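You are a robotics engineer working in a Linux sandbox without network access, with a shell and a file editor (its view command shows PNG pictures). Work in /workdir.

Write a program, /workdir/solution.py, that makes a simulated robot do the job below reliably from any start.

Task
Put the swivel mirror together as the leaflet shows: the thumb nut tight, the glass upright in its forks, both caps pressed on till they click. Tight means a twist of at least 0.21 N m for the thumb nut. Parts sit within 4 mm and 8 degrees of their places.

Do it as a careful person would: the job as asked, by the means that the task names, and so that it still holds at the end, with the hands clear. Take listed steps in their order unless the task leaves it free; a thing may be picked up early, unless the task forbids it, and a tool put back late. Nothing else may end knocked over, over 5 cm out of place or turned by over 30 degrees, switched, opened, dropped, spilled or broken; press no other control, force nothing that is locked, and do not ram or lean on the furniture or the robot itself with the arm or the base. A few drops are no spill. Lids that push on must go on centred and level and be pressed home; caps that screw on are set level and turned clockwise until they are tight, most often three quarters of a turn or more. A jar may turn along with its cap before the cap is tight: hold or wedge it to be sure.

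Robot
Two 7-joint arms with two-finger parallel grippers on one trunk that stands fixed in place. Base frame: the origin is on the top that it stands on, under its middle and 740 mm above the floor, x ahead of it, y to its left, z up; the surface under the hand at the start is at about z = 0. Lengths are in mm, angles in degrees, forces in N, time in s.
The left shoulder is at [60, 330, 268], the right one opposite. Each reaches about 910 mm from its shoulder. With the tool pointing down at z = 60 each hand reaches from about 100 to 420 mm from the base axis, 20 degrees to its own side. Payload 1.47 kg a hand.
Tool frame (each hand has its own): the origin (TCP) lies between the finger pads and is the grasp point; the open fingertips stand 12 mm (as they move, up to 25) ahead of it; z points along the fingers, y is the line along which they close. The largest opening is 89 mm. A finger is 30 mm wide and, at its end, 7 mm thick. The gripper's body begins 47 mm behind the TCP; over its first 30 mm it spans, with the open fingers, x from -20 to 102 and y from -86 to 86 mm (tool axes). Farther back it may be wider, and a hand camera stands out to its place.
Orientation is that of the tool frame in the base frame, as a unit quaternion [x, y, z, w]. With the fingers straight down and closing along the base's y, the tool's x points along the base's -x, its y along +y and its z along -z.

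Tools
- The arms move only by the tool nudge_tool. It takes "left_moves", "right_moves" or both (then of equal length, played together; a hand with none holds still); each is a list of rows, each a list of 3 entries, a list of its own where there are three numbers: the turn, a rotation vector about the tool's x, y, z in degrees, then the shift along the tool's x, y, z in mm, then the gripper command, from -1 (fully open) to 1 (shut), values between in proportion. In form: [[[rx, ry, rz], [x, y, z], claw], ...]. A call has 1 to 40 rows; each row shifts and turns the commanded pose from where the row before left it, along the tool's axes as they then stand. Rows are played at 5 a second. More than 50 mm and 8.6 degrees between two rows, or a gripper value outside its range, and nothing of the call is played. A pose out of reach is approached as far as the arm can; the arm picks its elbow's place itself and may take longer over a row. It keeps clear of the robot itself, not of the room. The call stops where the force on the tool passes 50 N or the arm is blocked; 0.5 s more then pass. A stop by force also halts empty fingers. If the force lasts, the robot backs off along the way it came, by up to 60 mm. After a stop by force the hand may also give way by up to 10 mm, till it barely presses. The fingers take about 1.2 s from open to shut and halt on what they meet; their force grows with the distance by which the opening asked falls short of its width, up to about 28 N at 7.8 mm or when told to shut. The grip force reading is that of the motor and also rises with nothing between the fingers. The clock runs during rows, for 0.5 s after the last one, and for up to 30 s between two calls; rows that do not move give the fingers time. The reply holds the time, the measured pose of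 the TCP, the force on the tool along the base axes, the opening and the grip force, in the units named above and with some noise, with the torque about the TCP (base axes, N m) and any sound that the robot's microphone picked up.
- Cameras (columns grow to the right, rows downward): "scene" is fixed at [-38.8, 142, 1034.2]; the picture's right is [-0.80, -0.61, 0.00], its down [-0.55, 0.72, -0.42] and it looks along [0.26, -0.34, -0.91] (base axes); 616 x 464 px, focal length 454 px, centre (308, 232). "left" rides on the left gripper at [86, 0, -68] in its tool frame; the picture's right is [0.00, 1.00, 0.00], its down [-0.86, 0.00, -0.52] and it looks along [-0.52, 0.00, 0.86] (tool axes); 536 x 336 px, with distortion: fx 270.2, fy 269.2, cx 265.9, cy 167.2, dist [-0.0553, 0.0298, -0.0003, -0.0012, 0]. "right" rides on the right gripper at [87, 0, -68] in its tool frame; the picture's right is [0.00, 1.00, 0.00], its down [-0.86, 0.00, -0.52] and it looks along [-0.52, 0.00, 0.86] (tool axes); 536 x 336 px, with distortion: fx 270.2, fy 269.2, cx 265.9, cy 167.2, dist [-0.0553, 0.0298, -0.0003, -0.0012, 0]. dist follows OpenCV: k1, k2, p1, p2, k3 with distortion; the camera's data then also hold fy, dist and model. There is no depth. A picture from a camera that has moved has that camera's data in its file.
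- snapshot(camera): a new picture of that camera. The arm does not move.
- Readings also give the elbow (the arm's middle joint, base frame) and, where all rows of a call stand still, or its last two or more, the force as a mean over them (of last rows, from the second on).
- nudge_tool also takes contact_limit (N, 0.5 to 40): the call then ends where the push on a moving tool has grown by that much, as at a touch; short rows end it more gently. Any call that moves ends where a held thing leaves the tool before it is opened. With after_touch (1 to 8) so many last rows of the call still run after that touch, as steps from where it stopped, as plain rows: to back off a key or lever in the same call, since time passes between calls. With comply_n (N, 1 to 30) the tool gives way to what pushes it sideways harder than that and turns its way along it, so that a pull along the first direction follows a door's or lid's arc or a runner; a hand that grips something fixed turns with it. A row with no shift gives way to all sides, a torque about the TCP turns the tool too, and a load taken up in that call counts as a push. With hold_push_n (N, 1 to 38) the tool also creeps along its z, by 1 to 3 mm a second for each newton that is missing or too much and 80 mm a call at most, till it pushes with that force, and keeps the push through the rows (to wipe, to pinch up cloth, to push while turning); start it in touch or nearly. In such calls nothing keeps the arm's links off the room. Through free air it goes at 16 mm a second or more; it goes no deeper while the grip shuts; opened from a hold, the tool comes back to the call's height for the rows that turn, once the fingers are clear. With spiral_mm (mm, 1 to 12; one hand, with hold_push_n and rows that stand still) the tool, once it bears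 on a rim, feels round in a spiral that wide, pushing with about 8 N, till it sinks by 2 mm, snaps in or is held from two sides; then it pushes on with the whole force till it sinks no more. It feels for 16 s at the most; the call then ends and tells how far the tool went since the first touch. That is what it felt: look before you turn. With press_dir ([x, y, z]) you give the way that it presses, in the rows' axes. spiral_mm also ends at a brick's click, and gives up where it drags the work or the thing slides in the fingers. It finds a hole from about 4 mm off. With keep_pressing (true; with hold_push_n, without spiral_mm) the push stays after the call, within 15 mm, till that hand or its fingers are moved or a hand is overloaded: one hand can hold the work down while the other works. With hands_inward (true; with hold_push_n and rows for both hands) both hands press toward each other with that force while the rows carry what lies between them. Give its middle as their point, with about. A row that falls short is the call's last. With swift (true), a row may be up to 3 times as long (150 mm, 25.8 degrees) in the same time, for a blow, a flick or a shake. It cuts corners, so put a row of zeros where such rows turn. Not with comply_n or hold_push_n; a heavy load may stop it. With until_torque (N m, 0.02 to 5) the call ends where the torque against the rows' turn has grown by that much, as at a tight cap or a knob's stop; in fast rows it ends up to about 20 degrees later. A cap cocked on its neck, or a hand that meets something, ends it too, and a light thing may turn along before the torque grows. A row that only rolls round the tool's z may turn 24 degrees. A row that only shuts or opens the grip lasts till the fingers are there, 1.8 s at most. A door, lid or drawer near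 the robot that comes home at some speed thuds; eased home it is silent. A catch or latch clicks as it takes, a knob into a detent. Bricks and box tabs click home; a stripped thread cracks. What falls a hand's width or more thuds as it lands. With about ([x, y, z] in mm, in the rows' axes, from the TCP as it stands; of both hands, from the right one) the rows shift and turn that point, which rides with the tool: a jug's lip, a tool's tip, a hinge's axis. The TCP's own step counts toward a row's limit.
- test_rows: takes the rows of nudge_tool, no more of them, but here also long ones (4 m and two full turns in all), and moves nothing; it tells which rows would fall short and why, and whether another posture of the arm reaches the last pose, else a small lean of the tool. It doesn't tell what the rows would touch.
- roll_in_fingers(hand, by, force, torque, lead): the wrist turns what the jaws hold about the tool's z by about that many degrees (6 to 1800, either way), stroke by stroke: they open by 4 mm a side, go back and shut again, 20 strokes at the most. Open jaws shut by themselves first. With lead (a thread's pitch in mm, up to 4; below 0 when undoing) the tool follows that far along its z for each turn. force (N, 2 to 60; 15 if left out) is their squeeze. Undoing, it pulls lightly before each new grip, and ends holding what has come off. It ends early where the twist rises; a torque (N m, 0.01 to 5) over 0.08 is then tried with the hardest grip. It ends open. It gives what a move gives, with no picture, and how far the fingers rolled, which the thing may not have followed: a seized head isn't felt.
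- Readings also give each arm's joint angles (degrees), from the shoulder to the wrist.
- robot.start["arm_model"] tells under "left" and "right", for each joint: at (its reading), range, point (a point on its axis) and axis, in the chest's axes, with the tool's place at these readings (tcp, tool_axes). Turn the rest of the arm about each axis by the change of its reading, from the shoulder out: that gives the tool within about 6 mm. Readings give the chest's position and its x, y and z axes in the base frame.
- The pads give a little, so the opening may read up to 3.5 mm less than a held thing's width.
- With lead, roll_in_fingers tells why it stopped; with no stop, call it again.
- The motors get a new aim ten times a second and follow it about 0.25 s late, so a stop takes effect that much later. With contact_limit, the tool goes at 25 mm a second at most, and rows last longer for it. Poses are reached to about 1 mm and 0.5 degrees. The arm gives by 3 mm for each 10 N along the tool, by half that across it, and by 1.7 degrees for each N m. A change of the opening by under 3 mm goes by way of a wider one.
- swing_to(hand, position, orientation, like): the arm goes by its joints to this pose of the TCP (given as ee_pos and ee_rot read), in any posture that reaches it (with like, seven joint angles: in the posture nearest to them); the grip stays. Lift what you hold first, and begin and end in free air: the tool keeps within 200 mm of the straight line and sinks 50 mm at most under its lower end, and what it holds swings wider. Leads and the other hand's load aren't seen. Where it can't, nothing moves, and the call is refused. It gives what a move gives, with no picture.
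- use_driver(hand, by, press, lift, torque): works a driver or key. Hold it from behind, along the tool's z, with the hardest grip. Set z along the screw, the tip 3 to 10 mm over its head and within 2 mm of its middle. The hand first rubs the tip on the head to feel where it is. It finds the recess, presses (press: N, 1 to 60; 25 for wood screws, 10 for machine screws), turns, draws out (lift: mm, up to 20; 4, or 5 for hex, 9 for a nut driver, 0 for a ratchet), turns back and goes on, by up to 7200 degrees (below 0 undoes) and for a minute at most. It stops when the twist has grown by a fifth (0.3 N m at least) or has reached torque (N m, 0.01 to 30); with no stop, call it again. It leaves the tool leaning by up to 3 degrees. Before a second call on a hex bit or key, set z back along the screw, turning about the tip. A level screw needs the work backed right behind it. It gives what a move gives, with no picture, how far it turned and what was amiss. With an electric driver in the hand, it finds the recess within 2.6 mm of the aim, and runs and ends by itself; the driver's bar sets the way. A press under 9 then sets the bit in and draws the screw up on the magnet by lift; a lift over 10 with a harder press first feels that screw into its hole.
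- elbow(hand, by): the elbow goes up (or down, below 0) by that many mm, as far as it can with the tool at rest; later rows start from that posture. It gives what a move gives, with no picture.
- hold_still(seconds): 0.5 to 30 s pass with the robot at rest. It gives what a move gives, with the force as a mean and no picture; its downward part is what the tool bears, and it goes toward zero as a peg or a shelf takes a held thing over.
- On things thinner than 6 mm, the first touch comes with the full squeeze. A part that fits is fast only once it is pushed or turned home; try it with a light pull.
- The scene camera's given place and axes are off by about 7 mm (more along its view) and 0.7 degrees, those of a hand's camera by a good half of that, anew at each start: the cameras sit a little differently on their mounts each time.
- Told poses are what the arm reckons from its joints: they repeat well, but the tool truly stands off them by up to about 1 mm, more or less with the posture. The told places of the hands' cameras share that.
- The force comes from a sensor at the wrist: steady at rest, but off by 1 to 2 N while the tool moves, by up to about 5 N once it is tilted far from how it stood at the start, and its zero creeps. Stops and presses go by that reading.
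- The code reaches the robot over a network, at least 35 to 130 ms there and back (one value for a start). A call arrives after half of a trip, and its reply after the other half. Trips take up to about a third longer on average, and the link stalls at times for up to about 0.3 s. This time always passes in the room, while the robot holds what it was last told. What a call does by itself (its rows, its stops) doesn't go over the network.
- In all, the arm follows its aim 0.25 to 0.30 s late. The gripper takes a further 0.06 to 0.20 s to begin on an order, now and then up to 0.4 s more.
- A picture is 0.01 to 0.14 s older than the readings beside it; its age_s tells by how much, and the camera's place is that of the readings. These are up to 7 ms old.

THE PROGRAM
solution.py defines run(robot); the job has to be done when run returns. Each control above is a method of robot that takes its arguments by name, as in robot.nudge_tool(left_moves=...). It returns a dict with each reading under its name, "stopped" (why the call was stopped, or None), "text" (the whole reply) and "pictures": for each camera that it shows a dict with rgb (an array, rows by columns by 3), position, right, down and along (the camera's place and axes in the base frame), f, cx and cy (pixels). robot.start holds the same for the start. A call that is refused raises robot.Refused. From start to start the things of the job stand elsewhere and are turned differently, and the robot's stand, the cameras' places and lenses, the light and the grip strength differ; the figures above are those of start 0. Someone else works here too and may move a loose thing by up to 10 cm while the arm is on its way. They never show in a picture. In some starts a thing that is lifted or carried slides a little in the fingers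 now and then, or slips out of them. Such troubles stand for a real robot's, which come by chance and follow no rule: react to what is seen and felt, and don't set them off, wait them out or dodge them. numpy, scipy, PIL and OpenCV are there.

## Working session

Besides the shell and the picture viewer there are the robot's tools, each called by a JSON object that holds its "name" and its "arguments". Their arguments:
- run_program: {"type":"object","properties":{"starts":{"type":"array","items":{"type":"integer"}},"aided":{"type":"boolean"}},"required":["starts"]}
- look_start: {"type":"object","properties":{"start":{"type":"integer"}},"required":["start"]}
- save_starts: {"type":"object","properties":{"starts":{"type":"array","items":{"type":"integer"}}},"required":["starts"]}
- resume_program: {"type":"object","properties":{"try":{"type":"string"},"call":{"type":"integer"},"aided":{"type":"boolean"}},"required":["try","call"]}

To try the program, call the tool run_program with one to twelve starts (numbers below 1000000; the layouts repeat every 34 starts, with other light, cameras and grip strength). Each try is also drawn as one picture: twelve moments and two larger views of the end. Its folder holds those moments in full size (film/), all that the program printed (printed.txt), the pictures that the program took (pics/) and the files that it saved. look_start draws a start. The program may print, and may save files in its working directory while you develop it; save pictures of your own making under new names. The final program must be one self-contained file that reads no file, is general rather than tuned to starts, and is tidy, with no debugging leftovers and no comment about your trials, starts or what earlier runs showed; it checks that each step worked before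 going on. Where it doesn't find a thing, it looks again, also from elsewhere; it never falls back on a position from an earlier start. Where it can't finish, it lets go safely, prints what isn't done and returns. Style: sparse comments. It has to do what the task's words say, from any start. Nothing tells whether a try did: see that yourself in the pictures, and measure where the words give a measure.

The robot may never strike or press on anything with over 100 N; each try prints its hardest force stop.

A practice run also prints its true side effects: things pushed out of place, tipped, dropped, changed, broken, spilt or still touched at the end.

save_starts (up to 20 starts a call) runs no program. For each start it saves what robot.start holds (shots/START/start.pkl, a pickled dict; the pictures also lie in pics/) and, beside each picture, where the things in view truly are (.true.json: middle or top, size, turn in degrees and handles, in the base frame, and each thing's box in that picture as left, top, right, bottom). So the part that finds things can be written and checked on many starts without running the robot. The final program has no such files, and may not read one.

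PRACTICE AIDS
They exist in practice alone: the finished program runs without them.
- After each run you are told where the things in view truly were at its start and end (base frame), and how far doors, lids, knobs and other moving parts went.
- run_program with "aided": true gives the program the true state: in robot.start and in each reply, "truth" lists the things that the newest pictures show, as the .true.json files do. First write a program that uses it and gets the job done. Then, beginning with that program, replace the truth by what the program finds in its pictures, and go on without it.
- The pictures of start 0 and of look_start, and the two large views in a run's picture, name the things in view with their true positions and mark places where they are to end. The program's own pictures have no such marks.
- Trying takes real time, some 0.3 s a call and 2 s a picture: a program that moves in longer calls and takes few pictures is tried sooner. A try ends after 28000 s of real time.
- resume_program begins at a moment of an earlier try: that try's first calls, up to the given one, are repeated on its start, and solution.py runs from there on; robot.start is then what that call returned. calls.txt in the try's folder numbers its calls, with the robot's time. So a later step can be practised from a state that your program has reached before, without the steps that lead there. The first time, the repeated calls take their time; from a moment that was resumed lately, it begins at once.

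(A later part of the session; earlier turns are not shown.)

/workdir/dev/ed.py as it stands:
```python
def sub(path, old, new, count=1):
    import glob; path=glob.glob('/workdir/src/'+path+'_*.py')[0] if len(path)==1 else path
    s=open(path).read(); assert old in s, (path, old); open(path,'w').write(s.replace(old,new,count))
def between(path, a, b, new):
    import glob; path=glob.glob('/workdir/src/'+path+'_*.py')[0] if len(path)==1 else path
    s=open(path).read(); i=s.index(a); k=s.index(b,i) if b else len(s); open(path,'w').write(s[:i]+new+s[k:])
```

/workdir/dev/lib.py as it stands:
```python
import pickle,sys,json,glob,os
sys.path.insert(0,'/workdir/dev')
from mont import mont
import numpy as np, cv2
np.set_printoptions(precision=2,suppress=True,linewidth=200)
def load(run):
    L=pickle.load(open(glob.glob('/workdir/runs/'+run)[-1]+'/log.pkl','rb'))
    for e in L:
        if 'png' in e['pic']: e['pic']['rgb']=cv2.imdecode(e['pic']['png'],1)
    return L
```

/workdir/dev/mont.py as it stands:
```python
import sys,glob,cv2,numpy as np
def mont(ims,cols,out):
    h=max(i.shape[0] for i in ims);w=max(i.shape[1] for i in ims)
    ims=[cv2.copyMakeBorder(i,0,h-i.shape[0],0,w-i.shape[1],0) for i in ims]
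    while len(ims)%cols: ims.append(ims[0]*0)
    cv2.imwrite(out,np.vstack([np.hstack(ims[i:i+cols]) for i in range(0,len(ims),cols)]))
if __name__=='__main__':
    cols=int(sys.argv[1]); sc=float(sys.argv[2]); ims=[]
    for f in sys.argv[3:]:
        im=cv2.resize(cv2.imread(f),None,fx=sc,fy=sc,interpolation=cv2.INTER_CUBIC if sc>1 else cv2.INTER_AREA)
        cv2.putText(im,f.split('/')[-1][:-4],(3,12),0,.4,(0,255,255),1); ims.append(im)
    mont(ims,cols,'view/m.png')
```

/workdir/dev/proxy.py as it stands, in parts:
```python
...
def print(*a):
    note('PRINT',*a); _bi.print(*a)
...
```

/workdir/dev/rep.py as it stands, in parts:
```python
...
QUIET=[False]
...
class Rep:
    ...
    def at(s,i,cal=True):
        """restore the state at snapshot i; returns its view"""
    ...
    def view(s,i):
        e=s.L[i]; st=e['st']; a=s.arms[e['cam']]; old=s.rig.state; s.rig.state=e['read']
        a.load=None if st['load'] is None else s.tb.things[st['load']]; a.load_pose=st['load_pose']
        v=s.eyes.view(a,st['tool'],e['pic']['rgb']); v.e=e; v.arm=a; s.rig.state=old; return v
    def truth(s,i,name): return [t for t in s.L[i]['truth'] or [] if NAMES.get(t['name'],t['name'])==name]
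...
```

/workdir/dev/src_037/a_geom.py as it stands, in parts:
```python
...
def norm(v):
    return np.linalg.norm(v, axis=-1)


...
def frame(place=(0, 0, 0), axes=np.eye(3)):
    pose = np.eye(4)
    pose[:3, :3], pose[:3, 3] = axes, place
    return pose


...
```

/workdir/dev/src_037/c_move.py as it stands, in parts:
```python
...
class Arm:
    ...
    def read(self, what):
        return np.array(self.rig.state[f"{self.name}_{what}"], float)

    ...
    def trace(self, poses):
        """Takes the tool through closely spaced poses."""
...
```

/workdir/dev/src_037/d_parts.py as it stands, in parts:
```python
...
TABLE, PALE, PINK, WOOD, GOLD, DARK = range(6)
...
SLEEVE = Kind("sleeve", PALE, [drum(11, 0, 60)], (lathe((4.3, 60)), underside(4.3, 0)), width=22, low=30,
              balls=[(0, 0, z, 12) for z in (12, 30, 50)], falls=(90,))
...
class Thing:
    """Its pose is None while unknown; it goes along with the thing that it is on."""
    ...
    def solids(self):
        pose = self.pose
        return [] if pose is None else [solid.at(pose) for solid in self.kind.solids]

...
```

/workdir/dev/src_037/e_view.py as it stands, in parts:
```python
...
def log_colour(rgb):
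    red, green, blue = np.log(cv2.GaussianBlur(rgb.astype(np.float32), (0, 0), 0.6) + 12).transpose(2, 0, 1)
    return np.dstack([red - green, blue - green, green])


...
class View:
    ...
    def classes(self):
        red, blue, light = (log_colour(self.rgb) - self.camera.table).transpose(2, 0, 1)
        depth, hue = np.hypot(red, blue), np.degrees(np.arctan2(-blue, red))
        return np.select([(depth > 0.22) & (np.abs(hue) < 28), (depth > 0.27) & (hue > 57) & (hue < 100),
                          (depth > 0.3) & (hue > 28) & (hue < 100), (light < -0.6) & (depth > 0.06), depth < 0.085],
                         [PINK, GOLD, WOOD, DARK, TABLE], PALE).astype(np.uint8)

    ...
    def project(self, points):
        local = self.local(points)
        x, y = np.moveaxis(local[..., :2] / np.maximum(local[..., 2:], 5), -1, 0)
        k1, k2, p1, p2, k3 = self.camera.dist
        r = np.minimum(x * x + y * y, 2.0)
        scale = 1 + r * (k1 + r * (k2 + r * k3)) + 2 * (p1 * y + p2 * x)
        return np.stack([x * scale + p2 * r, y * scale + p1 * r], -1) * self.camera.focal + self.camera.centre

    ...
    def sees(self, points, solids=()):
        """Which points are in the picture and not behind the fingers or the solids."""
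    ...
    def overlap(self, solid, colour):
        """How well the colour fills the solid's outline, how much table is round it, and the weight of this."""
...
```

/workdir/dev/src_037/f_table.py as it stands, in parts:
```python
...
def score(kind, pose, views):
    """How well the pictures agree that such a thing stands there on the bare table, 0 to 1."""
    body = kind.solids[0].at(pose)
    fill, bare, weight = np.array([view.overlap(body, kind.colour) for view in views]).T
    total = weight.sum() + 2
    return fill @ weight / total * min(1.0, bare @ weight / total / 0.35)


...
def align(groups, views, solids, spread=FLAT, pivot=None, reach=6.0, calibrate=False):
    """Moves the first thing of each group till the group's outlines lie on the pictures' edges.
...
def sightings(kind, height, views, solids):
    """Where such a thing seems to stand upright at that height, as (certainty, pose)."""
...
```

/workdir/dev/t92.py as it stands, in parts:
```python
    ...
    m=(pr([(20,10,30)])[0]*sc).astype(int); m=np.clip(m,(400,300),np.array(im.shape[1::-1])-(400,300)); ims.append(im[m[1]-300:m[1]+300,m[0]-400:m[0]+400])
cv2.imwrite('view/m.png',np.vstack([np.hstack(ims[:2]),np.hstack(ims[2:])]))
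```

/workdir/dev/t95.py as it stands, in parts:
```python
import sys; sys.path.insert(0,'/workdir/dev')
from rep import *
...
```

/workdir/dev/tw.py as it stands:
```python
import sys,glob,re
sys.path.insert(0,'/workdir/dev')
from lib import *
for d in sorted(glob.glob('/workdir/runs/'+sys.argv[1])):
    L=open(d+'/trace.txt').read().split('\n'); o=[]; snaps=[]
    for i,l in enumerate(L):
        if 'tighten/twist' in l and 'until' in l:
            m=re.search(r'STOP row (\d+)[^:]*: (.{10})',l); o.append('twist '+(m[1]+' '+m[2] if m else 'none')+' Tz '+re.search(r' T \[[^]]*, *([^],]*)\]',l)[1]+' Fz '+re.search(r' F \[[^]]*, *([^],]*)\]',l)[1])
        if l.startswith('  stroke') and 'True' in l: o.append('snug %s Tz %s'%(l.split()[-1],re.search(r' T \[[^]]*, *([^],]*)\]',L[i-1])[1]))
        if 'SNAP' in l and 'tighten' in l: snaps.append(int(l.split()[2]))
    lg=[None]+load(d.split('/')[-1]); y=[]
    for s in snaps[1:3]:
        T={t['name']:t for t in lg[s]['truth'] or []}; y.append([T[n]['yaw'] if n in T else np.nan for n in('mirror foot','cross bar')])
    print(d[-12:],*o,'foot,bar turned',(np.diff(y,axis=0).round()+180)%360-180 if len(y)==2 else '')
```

```bash
cd /workdir; cat src/e_view.py | sed -n 1,135p; OMP_NUM_THREADS=1 python3 dev/tw.py "038_*" 2>&1 | cut -c1-260
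```

```text
# ---------------------------------------------------------------- pictures

def log_colour(rgb):
    red, green, blue = np.log(cv2.GaussianBlur(rgb.astype(np.float32), (0, 0), 0.6) + 12).transpose(2, 0, 1)
    return np.dstack([red - green, blue - green, green])


def told_pose(picture):
    axes = np.array([picture[key] for key in ("right", "down", "along")], float).T
    return frame(picture["position"], Rotation.from_matrix(axes).as_matrix())


def finger_solids(opening):
    tip, pad = tip_reach(opening), opening / 2
    return [solid for side in (-1, 1) for solid in (box(33, 12, tip - 40, tip + 2, y=side * (pad + 4.3)),
                                                    box(33, 20, tip - 60, tip - 20, y=side * (pad + 9)),
                                                    box(33, 50, -90, tip - 42, y=side * (pad + 24)))]


class Camera:
    def __init__(self, picture, tool):
        self.focal = np.array([picture["f"], picture.get("fy", picture["f"])], float)
        self.centre = np.array([picture["cx"], picture["cy"]], float)
        self.dist = np.array(picture.get("dist", np.zeros(5)), float)
        self.size = np.array(picture["rgb"].shape[1::-1])
        self.told = self.mount = inv(tool) @ told_pose(picture)
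        self.table = None

    def learn_table(self, pictures):
        """The table top is the bluest large surface; colours are judged against it."""
        colours = np.vstack([log_colour(rgb)[::4, ::4].reshape(-1, 3) for rgb in pictures])
        colours = colours[colours[:, 2] > np.median(colours[:, 2]) - 0.35]
        blueness = colours[:, 1] - colours[:, 0]
        self.table = np.median(colours[blueness > np.percentile(blueness, 60)], 0)


class View:
    """What a hand's camera shows, or would show, from one pose of the tool."""

    def __init__(self, camera, tool, opening, rgb=None, load=()):
        self.camera, self.tool, self.opening, self.rgb = camera, tool, opening, rgb
        self.in_hand = [solid.at(tool) for solid in (*finger_solids(opening), *load)]

    @property
    def pose(self):
        return self.tool @ self.camera.mount

    @cached_property
    def classes(self):
        red, blue, light = (log_colour(self.rgb) - self.camera.table).transpose(2, 0, 1)
        depth, hue = np.hypot(red, blue), np.degrees(np.arctan2(-blue, red))
        return np.select([(depth > 0.22) & (np.abs(hue) < 28), (depth > 0.27) & (hue > 57) & (hue < 100),
                          (depth > 0.3) & (hue > 28) & (hue < 100), (light < -0.6) & (depth > 0.06), depth < 0.085],
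                         [PINK, GOLD, WOOD, DARK, TABLE], PALE).astype(np.uint8)

    @cached_property
    def tones(self):
        mix = np.array([[0.2, 0.3, 0.1], [1, -1, 0], [0, -1, 1]], np.float32)
        return cv2.GaussianBlur(self.rgb.astype(np.float32), (0, 0), 0.6) @ mix.T

    def local(self, points):
        pose = self.pose
        return (points - pose[:3, 3]) @ pose[:3, :3]

    def project(self, points):
        local = self.local(points)
        x, y = np.moveaxis(local[..., :2] / np.maximum(local[..., 2:], 5), -1, 0)
        k1, k2, p1, p2, k3 = self.camera.dist
        r = np.minimum(x * x + y * y, 2.0)
        scale = 1 + r * (k1 + r * (k2 + r * k3)) + 2 * (p1 * y + p2 * x)
        return np.stack([x * scale + p2 * r, y * scale + p1 * r], -1) * self.camera.focal + self.camera.centre

    def at_height(self, pixels, height):
        flat = (np.array(pixels, float).reshape(-1, 1, 2) - self.camera.centre) / self.camera.focal
        flat = cv2.undistortPoints(flat, np.eye(3), self.camera.dist)[:, 0]
        rays, eye = np.c_[flat, np.ones(len(flat))] @ self.pose[:3, :3].T, self.pose[:3, 3]
        return eye + rays * ((height - eye[2]) / np.minimum(rays[:, 2:], -0.05))

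    def sees(self, points, solids=()):
        """Which points are in the picture and not behind the fingers or the solids."""
        pixels = self.project(points)
        seen = (pixels > 3).all(1) & (pixels < self.camera.size - 4).all(1) & (self.local(points)[:, 2] > 20)
        for solid in (*self.in_hand, *solids):
            if seen.any():
                seen[seen] = ~solid.hides(points[seen], self.pose[:3, 3])
        return seen

    def classes_at(self, points):
        seen, found = self.sees(points), np.full(len(points), -1)
        columns, rows = np.rint(self.project(points[seen])).astype(int).T
        found[seen] = self.classes[rows, columns]
        return found

    def without(self, colour, solids):
        """A copy for finding that colour, blind to it on the solids and with the pink parts as background."""
        view, pixels = copy(self), np.argwhere(self.classes == colour)
        view.classes = np.where((self.classes == PINK) & (colour != PINK), TABLE, self.classes)
        if len(pixels):
            rows, columns = pixels[~self.sees(self.at_height(pixels[:, ::-1], 0), solids)].T
            view.classes[rows, columns] = DARK
        return view

    def blobs(self, colour):
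        mask = cv2.morphologyEx((self.classes == colour).astype(np.uint8), cv2.MORPH_OPEN, np.ones((3, 3)))
        _, labels, stats, _ = cv2.connectedComponentsWithStats(mask)
        for label, (left, top, width, height, _) in enumerate(stats[1:], 1):
            yield np.argwhere(labels[top:top + height, left:left + width] == label)[:, ::-1] + (left, top)

    def overlap(self, solid, colour):
        """How well the colour fills the solid's outline, how much table is round it, and the weight of this."""
        hull = cv2.convexHull(self.project(solid.corners).astype(np.float32))[:, 0]
        area = cv2.contourArea(hull)
        rim = int(np.clip(math.sqrt(area) * 0.35, 4, 25))
        bounds = np.clip([hull.min(0) - rim, hull.max(0) + rim + 2], 0, self.camera.size)
        (left, top), (right, bottom) = bounds.astype(int)
        if area < 4 or right <= left or bottom <= top:
            return 0.0, 0.0, 0.0
        classes = self.classes[top:bottom, left:right]
        fine = np.zeros((3 * (bottom - top), 3 * (right - left)), np.uint8)
        cv2.fillConvexPoly(fine, np.rint((hull - (left, top)) * 3 + 1).astype(np.int32), 1)
        inside = np.ascontiguousarray(fine[1::3, 1::3])
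        within = np.bincount(classes[inside > 0], minlength=6)
        around = np.bincount(classes[cv2.dilate(inside, np.ones((2 * rim + 1,) * 2, np.uint8)) > inside], minlength=6)
        known = 0.7 * (within[colour] + within[TABLE]) + 0.3 * (within.sum() - within[DARK])
        return (within[colour] / max(known + around[colour], 1), around[TABLE] / max(around.sum() - around[DARK], 1),
                known / math.sqrt(area))

    def outline(self, shape, solids):
        """Visible points on the shape's outline, with their outward directions in the picture."""
        local = self.local(shape.corners)
        if local[:, 2].min() < 5:
            return np.zeros((0, 3)), np.zeros((0, 2))
        flat = local[:, :2] / local[:, 2:] * self.camera.focal
        order = cv2.convexHull(flat.astype(np.float32), returnPoints=False)[:, 0]
        order = np.r_[order, order[0]]
038_start283 foot,bar turned 
038_start284 snug 112.35 Tz -0.14 twist 12 the torque Tz -0.11 Fz 0.5 snug 112.00 Tz 0.1 twist 2 the torque Tz 0.09 Fz 0.5 foot,bar turned [[-1. -1.]]
038_start285 snug 112.27 Tz -0.07 twist 3 the torque Tz -0.06 Fz -0.5 foot,bar turned [[ 0. -1.]]
038_start289 snug 112.10 Tz 0.13 twist 3 the torque Tz 0.02 Fz 0.8 snug 111.94 Tz -0.07 twist 3 the torque Tz -0.18 Fz 0.4 foot,bar turned [[-5. -4.]]
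038_start294 snug 112.13 Tz 0.07 twist 3 the torque Tz 0.06 Fz 0.6 snug 112.00 Tz 0.12 foot,bar turned [[-4. -4.]]
038_start295 foot,bar turned 
038_start296 snug 112.31 Tz -0.04 twist 3 the torque Tz -0.22 Fz -0.1 snug 112.00 Tz -0.22 twist 20 the torque Tz -0.26 Fz -0.5 foot,bar turned [[-2. -2.]]
038_start297 snug 112.32 Tz -0.06 twist 27 the torque Tz -0.08 Fz 0.5 snug 112.00 Tz -0.06 twist 26 the torque Tz -0.16 Fz 0.5 foot,bar turned [[-1.  0.]]
038_start298 snug 111.95 Tz 0.08 twist 3 the torque Tz -0.15 Fz 0.2 snug 111.93 Tz -0.09 twist 4 the torque Tz -0.13 Fz -0.6 foot,bar turned [[-1.  0.]]
038_start299 foot,bar turned 
038_start300 snug 112.32 Tz 0.04 twist 3 the torque Tz -0.2 Fz 1.5 snug 111.96 Tz -0.19 twist 4 the torque Tz -0.16 Fz 0.2 foot,bar turned [[-3. -3.]]
038_start301 snug 112.28 Tz -0.09 twist 11 the torque Tz 0.01 Fz 1.3 snug 112.00 Tz -0.17 twist 19 the torque Tz -0.01 Fz 0.4 foot,bar turned [[-2. -2.]]
```

```bash
cd /workdir; cat > dev/t96.py <<'E'
import sys; sys.path.insert(0,'/workdir/dev')
from rep import *
r=Rep('038_start295'); r.at(9); tb=r.tb
P=frame((153,-81,0)); ims=[]
COL=np.array([(160,110,70),(255,255,255),(180,120,255),(40,90,140),(0,220,255),(0,0,0)],np.uint8)
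for a in r.rig.arms: print(r.eyes.cameras[a].table)
V=[r.view(i) for i in range(1,9)]
print('survey score',score(SLEEVE,P,V),'edge',align([[Thing(SLEEVE,local=P)]],V,r.rig.body,reach=4))
print([(round(v,2),p[:3,3].round()) for v,p in sightings(SLEEVE,0,V,r.rig.body)])
for i in range(1,len(r.L)):
    v=r.view(i)
    if not v.sees(P[None,:3,3]+Z*30,r.rig.body)[0]: continue
    u=v.project(P[:3,3]+Z*30).astype(int); u=np.clip(u,40,(496,296)); s=np.s_[u[1]-40:u[1]+40,u[0]-40:u[0]+40]
    if len(ims)<16:
        print(i,v.arm.name,np.round(v.overlap(SLEEVE.solids[0].at(P),PALE),2))
        im=cv2.resize(np.vstack([v.rgb[s][:,:,::-1],COL[v.classes[s]]]),None,fx=2.5,fy=2.5,interpolation=0); cv2.putText(im,str(i),(3,16),0,.6,(0,255,0),2); ims.append(im)
while len(ims)%8: ims.append(ims[0]*0)
cv2.imwrite('view/m.png',np.vstack([np.hstack(ims[i:i+8]) for i in range(0,len(ims),8)]))
E
OMP_NUM_THREADS=1 python3 dev/t96.py
```

```text
[-0.08  0.1   4.77]
[-0.11  0.11  4.58]
survey score 0.37279736672856695 edge 0.8728323699421965
[(np.float64(0.39), array([ 43., -13.,   0.])), (np.float64(0.42), array([ 603., -234.,    0.])), (np.float64(0.29), array([441., -47.,   0.]))]
3 right [ 0.38  0.47 22.15]
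5 left [ 0.42  0.28 17.07]
6 right [ 0.37  0.41 13.57]
7 right [ 0.29  0.43 16.67]
8 left [ 0.44  0.5  20.26]
9 right [ 0.35  0.05 13.92]
10 right [ 0.35  0.02 14.17]
16 right [ 0.2   0.05 14.11]
17 right [ 0.37  0.   25.06]
18 right [ 0.39  0.   26.7 ]
23 left [ 0.47  0.44 18.84]
24 left [ 0.38  0.32 16.49]
26 left [ 0.34  0.   18.78]
27 left [ 0.32  0.28 18.44]
28 left [ 0.39  0.18 19.94]
30 right [ 0.32  0.16 13.99]
```

View /workdir/view/m.png

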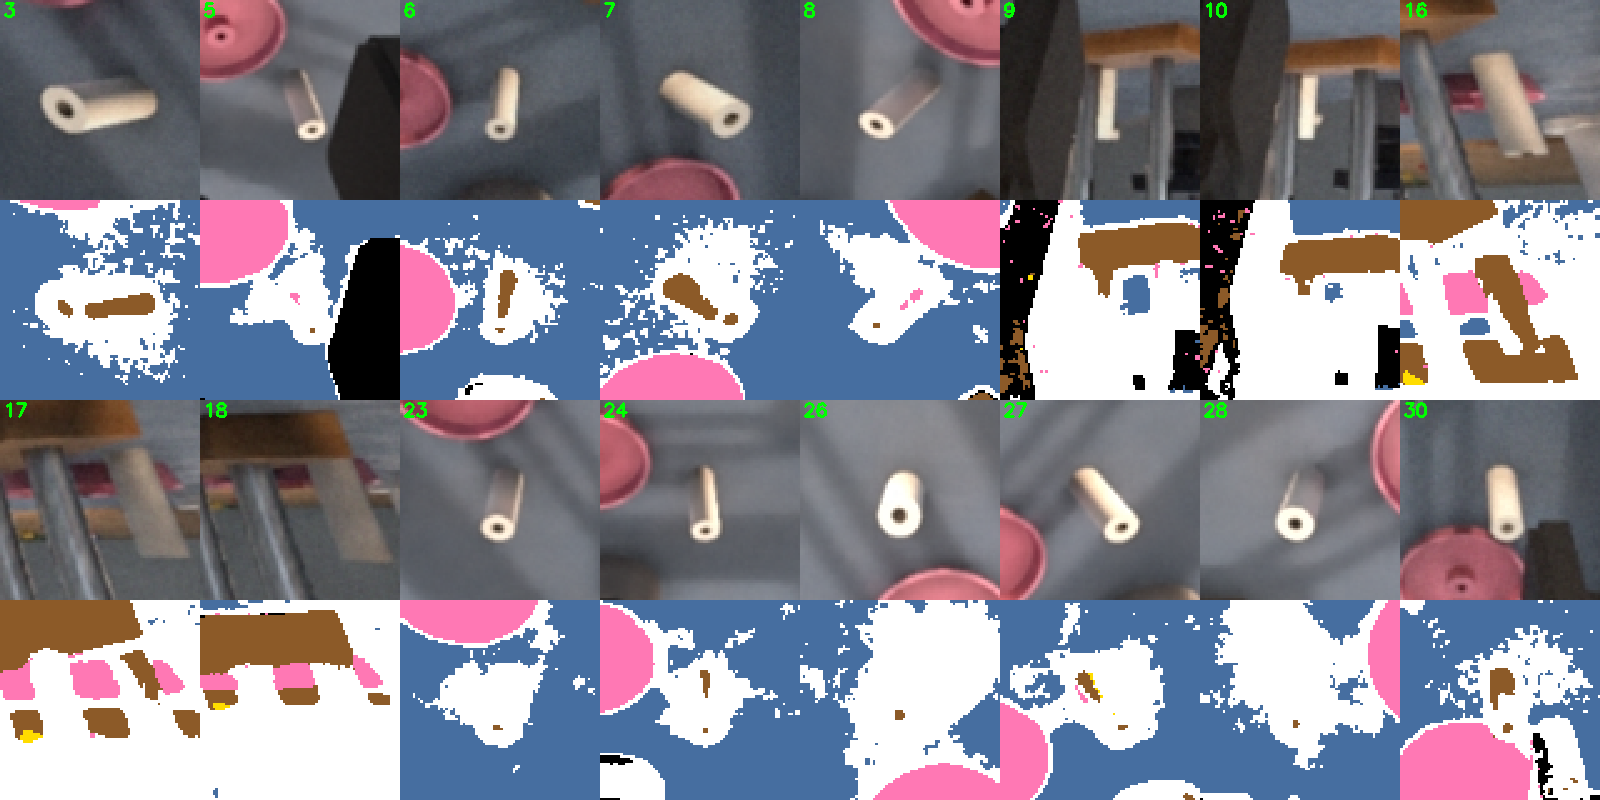

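```bash
cd /workdir; cat > /tmp/e4.py <<'E'
import sys; sys.path.insert(0,'/workdir/dev')
from ed import *
sub('e','''    @cached_property
    def classes(self):
        red, blue, light = (log_colour(self.rgb) - self.camera.table).transpose(2, 0, 1)
        depth, hue = np.hypot(red, blue), np.degrees(np.arctan2(-blue, red))
''','''    @cached_property
    def classes(self):
        return self.classify(1.0)

    @cached_property
    def muted(self):
        """A copy for strongly coloured light, which tints the table in places and pale things all over."""
        view = copy(self)
        view.classes = self.classify(0.6)
        return view

    def classify(self, gain):
        red, blue, light = (log_colour(self.rgb) - self.camera.table).transpose(2, 0, 1)
        depth, hue = gain * np.hypot(red, blue), np.degrees(np.arctan2(-blue, red))
''')
E
python3 /tmp/e4.py; grep -n "def load" -A8 dev/lib.py; cat > dev/t97.py <<'E'
import sys; sys.path.insert(0,'/workdir/dev')
from rep import *
QUIET[0]=True
runs=sorted(glob.glob('runs/038_*')+glob.glob('runs/036_*')+glob.glob('runs/02[3-9]_*'),reverse=True)
for d in runs[int(sys.argv[1])::2]:
    r=Rep(d[5:]); r.at(9); V=[r.view(i) for i in range(1,9)]
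    T=[t for i in range(1,9) for t in r.truth(i,'sleeve')]; c=np.array(T[-1]['centre']); o=[]
    for W in V,[v.muted for v in V]:
        S=sightings(SLEEVE,0,W,r.rig.body)
        o+=[max([v for v,p in S if (norm((p[:3,3]-c)[:2])<12)==k] or [0]) for k in (True,False)]
    L=open(d+'/trace.txt').read().split('calibrated')[1]
    F=sorted((float(m[2]),m[1]) for m in re.finditer(r'found ([a-z ]*) ([\d.]+)',L) if m[1]!='sleeve')
    print(d[5:],np.round(o,2),len(F),F[:2],flush=True)
E
(OMP_NUM_THREADS=1 timeout 100 python3 dev/t97.py 0 > /tmp/a0 & OMP_NUM_THREADS=1 timeout 100 python3 dev/t97.py 1 > /tmp/a1; wait); cat /tmp/a0 /tmp/a1 | sort -k2 | cut -c1-110 | awk 'NR<=32 || NR%6==0'; cat /tmp/a0 /tmp/a1 | wc -l
```

```text
6:def load(run):
7-    L=pickle.load(open(glob.glob('/workdir/runs/'+run)[-1]+'/log.pkl','rb'))
8-    for e in L:
9-        if 'png' in e['pic']: e['pic']['rgb']=cv2.imdecode(e['pic']['png'],1)
10-    return L
038_start295 [0.   0.42 0.84 0.42] 9 [(0.7, 'foot'), (0.84, 'leaflet')]
036_start272 [0.83 0.42 0.82 0.45] 9 [(0.69, 'foot'), (0.81, 'cap')]
038_start296 [0.87 0.38 0.81 0.4 ] 9 [(0.71, 'foot'), (0.8, 'cap')]
025_start170 [0.87 0.44 0.79 0.27] 9 [(0.72, 'foot'), (0.77, 'cap')]
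025_start190 [0.87 0.44 0.79 0.37] 9 [(0.73, 'foot'), (0.75, 'cap')]
027_start199 [0.88 0.45 0.76 0.41] 9 [(0.72, 'foot'), (0.82, 'cap')]
038_start285 [0.88 0.56 0.68 0.41] 9 [(0.72, 'foot'), (0.75, 'cap')]
028_start205 [0.89 0.4  0.86 0.37] 9 [(0.72, 'foot'), (0.82, 'leaflet')]
038_start289 [0.89 0.53 0.74 0.43] 9 [(0.75, 'foot'), (0.81, 'leaflet')]
029_start217 [0.9  0.42 0.76 0.31] 9 [(0.72, 'foot'), (0.79, 'cap')]
025_start181 [0.9  0.44 0.87 0.42] 9 [(0.7, 'foot'), (0.82, 'leaflet')]
029_start215 [0.9  0.45 0.79 0.4 ] 9 [(0.75, 'foot'), (0.81, 'leaflet')]
036_start280 [0.9  0.47 0.86 0.36] 9 [(0.74, 'foot'), (0.86, 'leaflet')]
038_start301 [0.9  0.5  0.84 0.41] 9 [(0.78, 'foot'), (0.84, 'leaflet')]
029_start237 [0.9  0.55 0.79 0.4 ] 9 [(0.71, 'cap'), (0.78, 'foot')]
029_start219 [0.91 0.37 0.76 0.37] 9 [(0.71, 'foot'), (0.76, 'cap')]
038_start297 [0.91 0.41 0.73 0.32] 9 [(0.67, 'foot'), (0.84, 'cap')]
028_start213 [0.91 0.46 0.85 0.41] 9 [(0.75, 'foot'), (0.86, 'leaflet')]
036_start276 [0.91 0.5  0.85 0.42] 9 [(0.69, 'cap'), (0.76, 'foot')]
027_start201 [0.91 0.55 0.83 0.38] 9 [(0.77, 'foot'), (0.88, 'leaflet')]
038_start299 [0.92 0.35 0.73 0.39] 9 [(0.76, 'foot'), (0.85, 'leaflet')]
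027_start195 [0.92 0.36 0.79 0.3 ] 9 [(0.71, 'foot'), (0.83, 'leaflet')]
027_start197 [0.92 0.38 0.8  0.39] 9 [(0.74, 'foot'), (0.82, 'cap')]
029_start241 [0.92 0.4  0.74 0.39] 9 [(0.77, 'foot'), (0.85, 'cap')]
038_start294 [0.92 0.4  0.85 0.49] 9 [(0.75, 'foot'), (0.84, 'leaflet')]
038_start284 [0.92 0.42 0.81 0.42] 9 [(0.75, 'foot'), (0.78, 'leaflet')]
036_start278 [0.92 0.42 0.84 0.43] 9 [(0.77, 'leaflet'), (0.79, 'foot')]
028_start209 [0.92 0.43 0.87 0.44] 9 [(0.75, 'foot'), (0.84, 'leaflet')]
036_start274 [0.92 0.43 0.92 0.43] 9 [(0.75, 'foot'), (0.83, 'cap')]
038_start298 [0.92 0.45 0.85 0.42] 9 [(0.76, 'foot'), (0.86, 'leaflet')]
038_start283 [0.92 0.54 0.85 0.45] 9 [(0.74, 'foot'), (0.81, 'leaflet')]
028_start211 [0.93 0.4  0.81 0.44] 9 [(0.74, 'foot'), (0.83, 'cap')]
027_start193 [0.93 0.42 0.87 0.42] 9 [(0.75, 'foot'), (0.82, 'leaflet')]
41
Traceback (most recent call last):
  File "/workdir/dev/t97.py", line 8, in <module>
    for W in V,[v.muted for v in V]:
                ^^^^^^^
    val = self.func(instance)
  File "<string>", line 845, in muted
  File "<string>", line 849, in classify
TypeError: unsupported operand type(s) for -: 'float' and 'NoneType'
Traceback (most recent call last):
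  File "/workdir/dev/t97.py", line 8, in <module>
    for W in V,[v.muted for v in V]:
                ^^^^^^^
  File "<string>", line 845, in muted
  File "<string>", line 849, in classify
TypeError: unsupported operand type(s) for -: 'float' and 'NoneType'
```

```bash
cd /workdir; for n in 283 284 289 294 296 298 300; do echo == $n; cat /tmp/038_start$n.txt | grep -v "^SEEN" | sed 's/seat \[[^]]*\]//' | cut -c1-140; done
```

```text
== 283
CORNER none
PLAN cap right 6.30 tilt -33.00  lean 90.00 2.00
PLAN cap right 16.98 tilt -33.00  lean 180.00 92.00
PLAN cap right 5.01 tilt 55.00  lean 90.00 2.00
PLAN sleeve left 3.38 tilt 0.00  lean 0.00 0.00
CORNER thumb nut glass holder [ 497.22 -214.35 13.88] cost 4.33 30.00 tilt 55.00 mid in tool [-2.91 -0. 19.47] axis.y 0.50
PLAN thumb nut right 38.00 tilt 55.00  lean 90.00 90.00
PRINT the thumb nut slipped out of the right hand
PLAN thumb nut right 39.95 tilt 55.00  lean 90.00 90.00
PLAN thumb nut right 7.45 tilt -18.00  lean 90.00 17.00
PLAN thumb nut right 16.16 tilt -33.00  lean 180.00 92.00
PLAN thumb nut right 4.82 tilt -33.00  lean 90.00 2.00
PLAN thumb nut right 4.14 tilt -0.00  lean 0.00 0.00
PRINT the thumb nut slipped out of the right hand
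PLAN thumb nut left 17.25 tilt -33.00  lean 180.00 92.00
PLAN thumb nut right 4.63 tilt -33.00  lean 90.00 2.00
== 284
PLAN cap left 16.98 tilt -33.00  lean 180.00 92.00
PLAN cap left 4.45 tilt 55.00  lean 90.00 2.00
PLAN cap left 16.76 tilt -33.00  lean 180.00 92.00
PLAN cap right 4.80 tilt -33.00  lean 90.00 2.00
PLAN sleeve right 3.38 tilt -0.00  lean 0.00 0.00
CORNER thumb nut leaflet [439.31 91.19 12.76] cost 3.18 30.00 tilt 55.00 mid in tool [-2.91 -0. 19.47] axis.y 0.50
PLAN thumb nut right 36.49 tilt 55.00  lean 90.00 90.00
PLAN thumb nut right 4.79 tilt -33.00  lean 90.00 2.00
PLAN thumb nut left 4.06 tilt -0.00  lean 0.00 0.00
ASTRAY 120
bar turn 18.66 120 100.00 0.00
bar turn -36.31 120 100.00 0.00
bar turn -40.34 120 98.29 0.00
== 289
CORNER none
PLAN cap right 5.02 tilt 55.00  lean 90.00 2.00
PLAN sleeve right 5.04 tilt 15.00  lean 0.00 0.00
CORNER thumb nut post holder [ 392.78 -179.12 13.88] cost 3.57 30.00 tilt 55.00 mid in tool [-2.91 -0. 19.9 ] axis.y 0.87
PLAN thumb nut left 43.17 tilt 30.00  lean 90.00 90.00
PLAN thumb nut left 4.16 tilt -33.00  lean 90.00 2.00
PLAN thumb nut right 4.02 tilt 0.00  lean 0.00 0.00
ASTRAY 100
bar turn 134.56 100 100.00 0.00
bar turn 125.56 100 100.00 0.00
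bar turn 123.99 100 100.00 0.00
== 294
CORNER none
PLAN cap right 4.81 tilt 55.00  lean 90.00 2.00
PLAN sleeve right 5.08 tilt 15.00  lean 0.00 0.00
CORNER thumb nut post holder [ 292.38 -308.19 13.84] cost 8.52 34.00 tilt 0.00 mid in tool [ 9. -0. 19.9] axis.y 1.00
PLAN thumb nut left 46.61 tilt -0.00  lean 90.00 90.00
PRINT the thumb nut is not where it was
PLAN thumb nut left 46.59 tilt 0.00  lean 90.00 90.00
PRINT the thumb nut is not where it was
PLAN thumb nut left 46.73 tilt 0.00  lean 90.00 90.00
PRINT the thumb nut is not where it was
PLAN thumb nut left 47.82 tilt -0.00  lean 90.00 90.00
PRINT the thumb nut is not where it was
PLAN thumb nut left 47.98 tilt -0.00  lean 90.00 90.00
PRINT the thumb nut is not where it was
PLAN thumb nut left 48.26 tilt 0.00  lean 90.00 90.00
PLAN thumb nut right 5.33 tilt -33.00  lean 90.00 2.00
PLAN thumb nut right 4.10 tilt -0.00  lean 0.00 0.00
ASTRAY 120
bar turn 153.68 120 100.00 0.00
bar turn 139.72 120 98.61 0.00
bar turn 138.75 120 93.74 0.00
== 296
CORNER cap leaflet [524.01 13.08 11.39] cost 5.01 25.00 tilt 55.00 mid in tool [-7.42 0. 19.88] axis.y 1.00
PLAN cap right 58.26 tilt 30.00  lean 90.00 90.00
PRINT the fingers didn't get round the cap
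PLAN cap left 34.03 tilt 55.00  lean 90.00 90.00
PLAN cap left 4.47 tilt 55.00  lean 90.00 2.00
PLAN sleeve left 3.37 tilt -0.00  lean 0.00 0.00
CORNER thumb nut foot [ 446.77 -167.13 14.61] cost 4.30 30.00 tilt 42.00 mid in tool [-1.21 0. 19.47] axis.y 0.50
PLAN thumb nut left 37.81 tilt 42.00  lean 90.00 90.00
PLAN thumb nut left 6.31 tilt -18.00  lean 90.00 17.00
PLAN thumb nut left 3.49 tilt 0.00  lean 0.00 0.00
ASTRAY 0
bar turn 138.22 0 100.00 0.00
bar turn -160.34 0 98.28 0.00
bar turn -174.80 0 26.00 0.00
== 298
PLAN cap right 15.92 tilt -33.00  lean 180.00 92.00
PRINT the cap is not where it was
PLAN cap right 16.15 tilt -33.00  lean 180.00 92.00
PLAN cap right 4.42 tilt -33.00  lean 90.00 2.00
PLAN sleeve left 3.37 tilt 0.00  lean 0.00 0.00
CORNER thumb nut leaflet [ 507.31 -144.14 13.63] cost 5.60 28.00 tilt 55.00 mid in tool [-2.91 0. 22.47] axis.y -0.00
PLAN thumb nut left 36.42 tilt 55.00  lean 90.00 90.00
PLAN thumb nut left 4.23 tilt -33.00  lean 90.00 2.00
PLAN thumb nut left 3.72 tilt 0.00  lean 0.00 0.00
ASTRAY 80
bar turn 139.76 80 100.00 0.00
bar turn 123.74 80 100.00 0.00
bar turn 98.03 80 90.16 0.00
== 300
CORNER sleeve foot [ 409.64 -319.43 10.2 ] cost 8.11 34.00 tilt -15.00 mid in tool [-9. -0. 19.88] axis.y 0.00
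PLAN sleeve right 46.49 tilt -15.00  lean 90.00 90.00
PLAN sleeve right 3.85 tilt -33.00  lean 90.00 178.00
PLAN sleeve left 3.38 tilt -0.00  lean 0.00 0.00
CORNER thumb nut foot [ 357.94 -125.79 13.36] cost 3.77 30.00 tilt 55.00 mid in tool [-2.68 -0. 19.9 ] axis.y 0.87
PLAN thumb nut left 34.19 tilt 55.00  lean 90.00 90.00
PLAN thumb nut left 4.54 tilt -33.00  lean 90.00 2.00
PLAN thumb nut right 3.52 tilt -0.00  lean 0.00 0.00
ASTRAY 80
bar turn 17.14 80 100.00 0.00
bar turn 98.40 80 92.01 0.00
bar turn 96.56 80 82.81 0.00
```

```bash
cd /workdir; for n in 284 289 294 296 297 298 300 301; do echo == $n; grep -B1 "turn_stand {'until" runs/038_start$n/trace.txt | grep -v "^--" | sed 's/persist.turn_stand//; s/{[^}]*}//' | cut -c1-200; done; grep -h "bar turn" runs/038_start{297,301}/trace.txt
```

```text
== 284
#563 1136/2499 nudge r grip/open_to/stay  [304.1, -275.3, 140.6] F [-0.2, -1.7, 0.7] T [-0.13, 0.01, -0.04] op 29.60 25.90 
#564 1144/2522 nudge r   [303.9, -274.9, 140.5] F [-0.9, 0.2, 0.8] T [-0.09, -0.06, 0.3] op 28.30 26.10 
#582 1167/2557 nudge l grip/open_to/stay  [304.0, -275.0, 139.6] F [-2.3, -1.5, 0.7] T [0.25, -0.21, 0.03] op 28.90 25.80 
#583 1174/2576 nudge l   [304.2, -274.7, 139.3] F [-1.5, -1.8, 0.3] T [0.22, -0.27, 0.13] op 29.90 26.30 
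#601 1198/2613 nudge r grip/open_to/stay  [304.4, -274.0, 140.4] F [-0.1, -1.9, 0.9] T [-0.25, -0.02, 0.03] op 29.10 25.60 
#602 1205/2629 nudge r   [304.4, -273.6, 140.2] F [-0.2, 0.4, 0.9] T [-0.09, 0.01, 0.11] op 29.90 25.90 
== 289
#452 920/2204 nudge r grip/open_to/stay  [219.7, -232.8, 140.1] F [-0.8, -0.6, 0.4] T [0.06, 0.04, 0.02] op 30.00 28.20 
#453 927/2221 nudge r   [218.9, -232.6, 139.8] F [1.2, 0.4, 0.2] T [0.07, -0.11, 0.12] op 28.00 27.60 
#469 945/2246 nudge r grip/open_to/stay  [219.6, -232.8, 139.5] F [0.0, 0.0, 0.4] T [0.13, 0.08, 0.02] op 29.20 27.90 
#470 951/2260 nudge r   [219.5, -232.8, 139.3] F [0.4, -0.5, 0.5] T [0.06, 0.11, 0.09] op 29.20 28.30 
#486 970/2288 nudge r grip/open_to/stay  [218.9, -232.6, 139.1] F [0.1, 0.8, 0.1] T [0.02, 0.16, 0.06] op 29.20 27.50 
#487 978/2308 nudge r   [219.0, -233.1, 139.3] F [0.1, -2.4, 0.1] T [0.05, 0.13, 0.04] op 29.60 27.50 
== 294
#583 1352/2985 nudge r grip/open_to/stay  [172.4, -183.4, 140.8] F [1.3, -0.7, 0.8] T [-0.11, 0.02, 0.03] op 29.50 24.70 
#584 1360/2997 nudge r   [172.1, -183.0, 140.3] F [0.7, 1.4, 1.6] T [-0.35, 0.14, 0.31] op 28.00 25.30 
#600 1379/3014 nudge r grip/open_to/stay  [171.7, -182.5, 139.9] F [1.7, -1.8, 0.8] T [-0.24, 0.01, 0.1] op 29.50 24.50 
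#601 1385/3023 nudge r   [171.6, -182.6, 139.7] F [0.8, 0.4, 0.6] T [-0.14, 0.03, 0.12] op 29.50 24.90 
#617 1403/3039 nudge r grip/open_to/stay  [170.7, -182.3, 140.5] F [1.7, -2.0, 0.8] T [-0.18, 0.04, 0.04] op 29.30 24.80 
#618 1410/3047 nudge r   [170.5, -182.4, 140.3] F [0.6, 0.0, 0.8] T [-0.14, 0.03, 0.11] op 29.50 24.90 
== 296
#534 1062/2284 nudge r grip/open_to/stay  [393.8, -233.2, 140.4] F [-0.4, -0.8, -0.2] T [-0.06, -0.04, -0.01] op 29.10 28.30 
#535 1071/2304 nudge r   [394.1, -232.9, 139.7] F [0.0, -0.4, -0.9] T [-0.05, -0.07, 0.26] op 28.10 27.60 
#551 1089/2329 nudge r grip/open_to/stay  [395.5, -231.5, 140.0] F [-1.1, 1.5, -0.3] T [0.01, -0.04, 0.0] op 28.10 27.90 
#552 1098/2349 nudge r   [395.6, -231.4, 139.9] F [-0.6, -0.2, -0.6] T [0.01, -0.02, 0.26] op 28.10 27.90 
== 297
#398 773/1683 nudge r grip/open_to/stay  [576.8, -26.4, 140.5] F [0.6, -2.0, 0.4] T [-0.09, -0.01, 0.06] op 28.00 27.70 
#399 782/1706 nudge r   [576.3, -26.1, 140.3] F [0.1, 0.2, 0.2] T [-0.03, 0.03, 0.26] op 28.00 27.70 
== 298
#514 1050/2272 nudge r grip/open_to/stay  [241.5, -210.8, 140.6] F [-0.6, -0.3, -1.0] T [0.15, -0.02, -0.03] op 29.10 27.90 
#515 1057/2286 nudge r   [241.2, -210.6, 140.2] F [-1.5, -0.5, -0.5] T [0.07, 0.0, 0.03] op 28.10 27.70 
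#531 1076/2312 nudge r grip/open_to/stay  [241.2, -210.2, 139.9] F [-0.4, 0.6, -1.1] T [0.02, 0.0, -0.01] op 29.60 27.70 
#532 1082/2324 nudge r   [241.1, -210.2, 139.9] F [-1.9, 1.4, -1.1] T [-0.01, -0.07, 0.01] op 28.10 27.70 
#548 1102/2350 nudge r grip/open_to/stay  [240.8, -209.8, 140.1] F [0.4, -1.4, -1.2] T [0.0, -0.02, 0.08] op 28.10 27.70 
#549 1108/2368 nudge r   [240.3, -209.7, 140.1] F [0.4, -2.6, -1.1] T [0.08, -0.02, 0.16] op 28.10 28.00 
== 300
#509 914/1938 nudge r grip/open_to/stay  [404.7, -196.6, 139.5] F [0.1, 0.4, 0.1] T [-0.09, 0.0, -0.02] op 28.90 28.20 
#510 923/1962 nudge r   [404.2, -196.8, 139.2] F [2.0, -0.5, -2.3] T [-0.06, -0.06, -0.01] op 27.90 27.40 
#526 942/1990 nudge r grip/open_to/stay  [403.6, -196.6, 138.9] F [0.1, 2.4, 0.2] T [0.09, 0.06, 0.0] op 30.00 27.50 
#527 948/2004 nudge r   [403.9, -197.1, 138.9] F [0.1, 0.2, 0.3] T [-0.04, -0.01, 0.07] op 29.30 27.70 
#545 975/2041 nudge l grip/open_to/stay  [405.3, -198.0, 142.0] F [1.0, 0.4, 0.1] T [0.0, -0.01, 0.03] op 28.90 28.40 
#546 984/2057 nudge l   [404.9, -197.4, 141.7] F [-0.1, -0.4, -0.2] T [0.04, -0.11, 0.31] op 29.30 27.80 
== 301
#310 584/1288 nudge r grip/open_to/stay  [384.1, -257.2, 140.1] F [-0.4, -1.6, 0.9] T [-0.09, -0.02, 0.01] op 29.60 27.50 
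#311 593/1311 nudge r   [384.6, -257.5, 139.7] F [-0.6, 0.0, 0.1] T [-0.07, -0.07, 0.21] op 27.90 28.00 
#329 618/1352 nudge l grip/open_to/stay  [384.6, -256.6, 139.4] F [1.5, 0.2, 0.2] T [0.01, 0.1, 0.04] op 30.00 27.90 
#330 626/1373 nudge l   [385.0, -256.3, 139.4] F [0.4, -0.1, 0.1] T [0.03, 0.07, 0.2] op 27.90 28.00 
#348 650/1409 nudge r grip/open_to/stay  [385.2, -255.9, 140.1] F [0.2, -1.9, 0.5] T [0.01, 0.01, -0.01] op 30.00 27.80 
#349 656/1421 nudge r   [385.6, -255.9, 140.0] F [-0.5, -0.8, 0.6] T [-0.01, -0.04, 0.28] op 27.60 28.10 
bar turn 158.71 80 100.00 0.00
bar turn 89.57 80 47.84 0.00
bar turn 89.57 80 47.84 0.00
bar turn 18.11 100 100.00 0.00
bar turn -37.49 100 100.00 0.00
bar turn -54.28 100 100.00 0.00
```

```bash
cd /workdir; for n in 289 294 297; do echo == $n; grep "tighten/stroke" runs/038_start$n/trace.txt | sed 's/persist.tighten.stroke//; s/{[^}]*}//' | cut -c1-150; done; grep -A7 "^PLAN thumb nut left 46.6" runs/038_start294/trace.txt | cut -c1-170 | head -12;  grep -B3 "is not where" runs/038_start294/trace.txt | grep track | cut -c1-170
```

```text
== 289
#390 818/2004 nudge r   [221.4, -230.1, 146.6] F [1.5, 0.7, 0.3] T [0.07, 0.09, 0.0] op 29.60 27.20 
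#395 828/2026 nudge r   [221.3, -231.2, 145.3] F [-2.6, -3.9, 1.7] T [0.04, 0.01, 0.05] op 29.60 27.80 
#400 838/2049 nudge r   [220.8, -230.3, 144.3] F [2.5, 2.0, 0.4] T [0.06, 0.04, 0.06] op 29.60 27.40 
#405 848/2070 nudge r   [221.0, -231.3, 142.9] F [-0.6, -0.4, 0.1] T [0.06, 0.03, 0.02] op 29.60 27.70 
#410 858/2092 nudge r   [221.4, -230.6, 142.6] F [1.0, -0.2, 0.2] T [0.11, 0.06, 0.02] op 29.60 28.00 
#415 868/2115 nudge r   [220.2, -232.5, 142.0] F [-3.1, 0.0, 0.7] T [0.1, 0.0, 0.06] op 29.60 27.80 
#420 877/2132 nudge r   [220.5, -231.5, 141.6] F [1.8, -0.7, 0.2] T [0.08, -0.03, 0.01] op 29.60 28.10 
#425 887/2152 nudge r   [220.4, -232.4, 140.4] F [0.1, -1.1, 0.5] T [0.11, 0.06, 0.02] op 29.20 28.40 
#430 895/2167 nudge r   [219.4, -233.3, 139.8] F [1.0, -0.8, 0.7] T [0.07, 0.07, 0.13] op 28.00 28.40 STOP row 5 (right hand): the torque grew by the 
#504 999/2339 nudge r   [219.2, -232.7, 139.1] F [0.1, 0.4, 1.0] T [-0.17, 0.18, -0.07] op 27.60 28.30 STOP row 3 (right hand): the torque grew by the
== 294
#521 1249/2855 nudge r   [173.0, -183.3, 145.3] F [0.0, 0.6, 0.5] T [-0.1, -0.05, 0.06] op 30.00 24.40 
#526 1258/2868 nudge r   [173.1, -183.6, 145.9] F [-1.3, -2.4, 2.2] T [-0.14, -0.04, 0.06] op 30.00 25.30 
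#531 1268/2881 nudge r   [172.7, -183.8, 143.1] F [0.1, 1.1, 0.5] T [-0.12, 0.03, 0.03] op 30.00 25.50 
#536 1278/2894 nudge r   [172.4, -183.7, 143.2] F [0.6, 1.5, 0.4] T [-0.13, -0.02, 0.06] op 29.50 25.10 
#541 1288/2907 nudge r   [172.6, -184.1, 141.7] F [-0.4, 1.0, 0.6] T [-0.14, 0.0, 0.04] op 29.50 24.90 
#546 1298/2920 nudge r   [172.2, -183.6, 141.8] F [0.4, 0.9, 0.8] T [-0.1, -0.02, 0.05] op 29.50 25.20 
#551 1308/2935 nudge r   [172.1, -183.8, 140.5] F [-1.1, -2.5, 2.2] T [-0.16, -0.03, 0.05] op 29.50 24.90 
#556 1318/2951 nudge r   [171.7, -183.9, 139.3] F [-1.4, -2.6, 1.9] T [-0.18, -0.01, 0.04] op 29.50 25.70 
#561 1327/2960 nudge r   [171.6, -183.9, 139.5] F [0.4, 0.7, 0.7] T [-0.12, 0.02, 0.07] op 28.80 24.60 STOP row 6 (right hand): the torque grew by the
#635 1429/3065 nudge r   [170.2, -182.1, 140.0] F [0.4, 1.8, 0.5] T [-0.05, 0.06, 0.12] op 28.00 24.80 STOP row 2 (right hand): the torque grew by the
== 297
#346 674/1495 nudge r   [576.3, -25.8, 147.0] F [-1.2, 0.1, 2.3] T [-0.06, 0.0, -0.01] op 30.10 28.00 
#351 685/1520 nudge r   [576.3, -25.7, 144.6] F [-0.2, 0.5, 0.1] T [-0.05, 0.0, 0.01] op 30.10 27.80 
#356 696/1542 nudge r   [575.9, -26.1, 143.6] F [-2.2, 0.0, 0.7] T [-0.03, -0.02, 0.0] op 30.10 28.60 
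#361 707/1561 nudge r   [576.5, -25.9, 143.9] F [0.4, 0.6, 0.6] T [-0.05, -0.03, 0.0] op 30.10 27.80 
#366 718/1581 nudge r   [576.5, -26.1, 141.8] F [0.1, 0.6, 0.6] T [-0.09, 0.01, -0.01] op 30.10 27.50 
#371 729/1601 nudge r   [576.5, -26.3, 141.6] F [0.0, 0.3, 0.8] T [-0.03, 0.0, 0.0] op 30.10 27.60 
#376 739/1619 nudge r   [576.4, -26.0, 139.9] F [-0.2, 0.2, 0.2] T [-0.11, 0.02, -0.06] op 28.70 27.30 STOP row 14 (right hand): the torque grew by th
#416 802/1739 nudge r   [575.7, -25.7, 140.9] F [0.2, 0.5, 0.2] T [-0.01, -0.01, -0.06] op 29.70 27.30 STOP row 2 (right hand): the torque grew by the
PLAN thumb nut left 46.61 tilt -0.00 seat [ 449.36 -239.48   14.7 ] lean 90.00 90.00
#257 570/1639 nudge l reach_for/open_to/stay  [398.7, 420.4, 469.7] F [0.2, 0.0, 0.4] T [-0.01, 0.02, 0.01] op 34.90 0.00 
  make way right 47 [-15.  -5.   0. 103.   0.  82.   0.] 71.25 True 71.25
#258 573/1641 swing r make_way/follow/swing dq 1 q [-14, -5, -1, 103, 0, 83, 0] [495.1, -446.9, 350.0] F [0.0, 1.4, 0.0] T [-0.21, -0.01, 0.03] op 33.60 0.00 
#259 576/1644 swing l follow/swing/swing dq 3 q [25, 18, 3, 73, -1, 90, 64] [554.2, 73.0, 358.4] F [0.4, 0.0, 0.4] T [0.01, 0.05, 0.01] op 34.90 0.10 
#260 578/1645 swing l follow/swing/swing dq 1 q [70, 53, 1, 51, -1, 76, 126] [296.4, -321.1, 143.8] F [0.2, 0.2, 0.4] T [-0.04, 0.03, 0.0] op 34.90 0.00 
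#261 580/1647 swing l travel/follow/swing dq 1 q [70, 55, 1, 56, -1, 69, 126] [296.6, -321.9, 93.7] F [0.5, -0.1, 0.2] T [0.0, 0.07, 0.0] op 34.90 0.10 
#262 581/1648 hold_ l reach_for/look/come_to_rest  [296.9, -321.9, 93.9] F [0.2, -0.2, 0.2] T [0.02, 0.03, 0.0] op 34.90 0.10 
  track thumb nut 0.00 0.00 0.00 at [ 309.74 -319.71   13.75] -123.88 moved [0. 0. 0.] 0.00 bare 0.00
  track thumb nut 0.00 0.00 0.00 at [ 294.16 -309.09   14.06] 55.92 moved [0. 0. 0.] 0.00 bare 0.00
  track thumb nut 0.00 0.00 0.00 at [ 294.06 -309.02   13.92] 56.01 moved [0. 0. 0.] 0.00 bare 0.00
  track thumb nut 0.00 0.00 0.00 at [ 294.18 -308.98   13.91] 56.23 moved [0. 0. 0.] -0.00 bare 0.00
  track thumb nut 0.00 0.00 0.00 at [ 294.43 -308.56   13.69] 55.82 moved [0. 0. 0.] -0.00 bare 0.00
```

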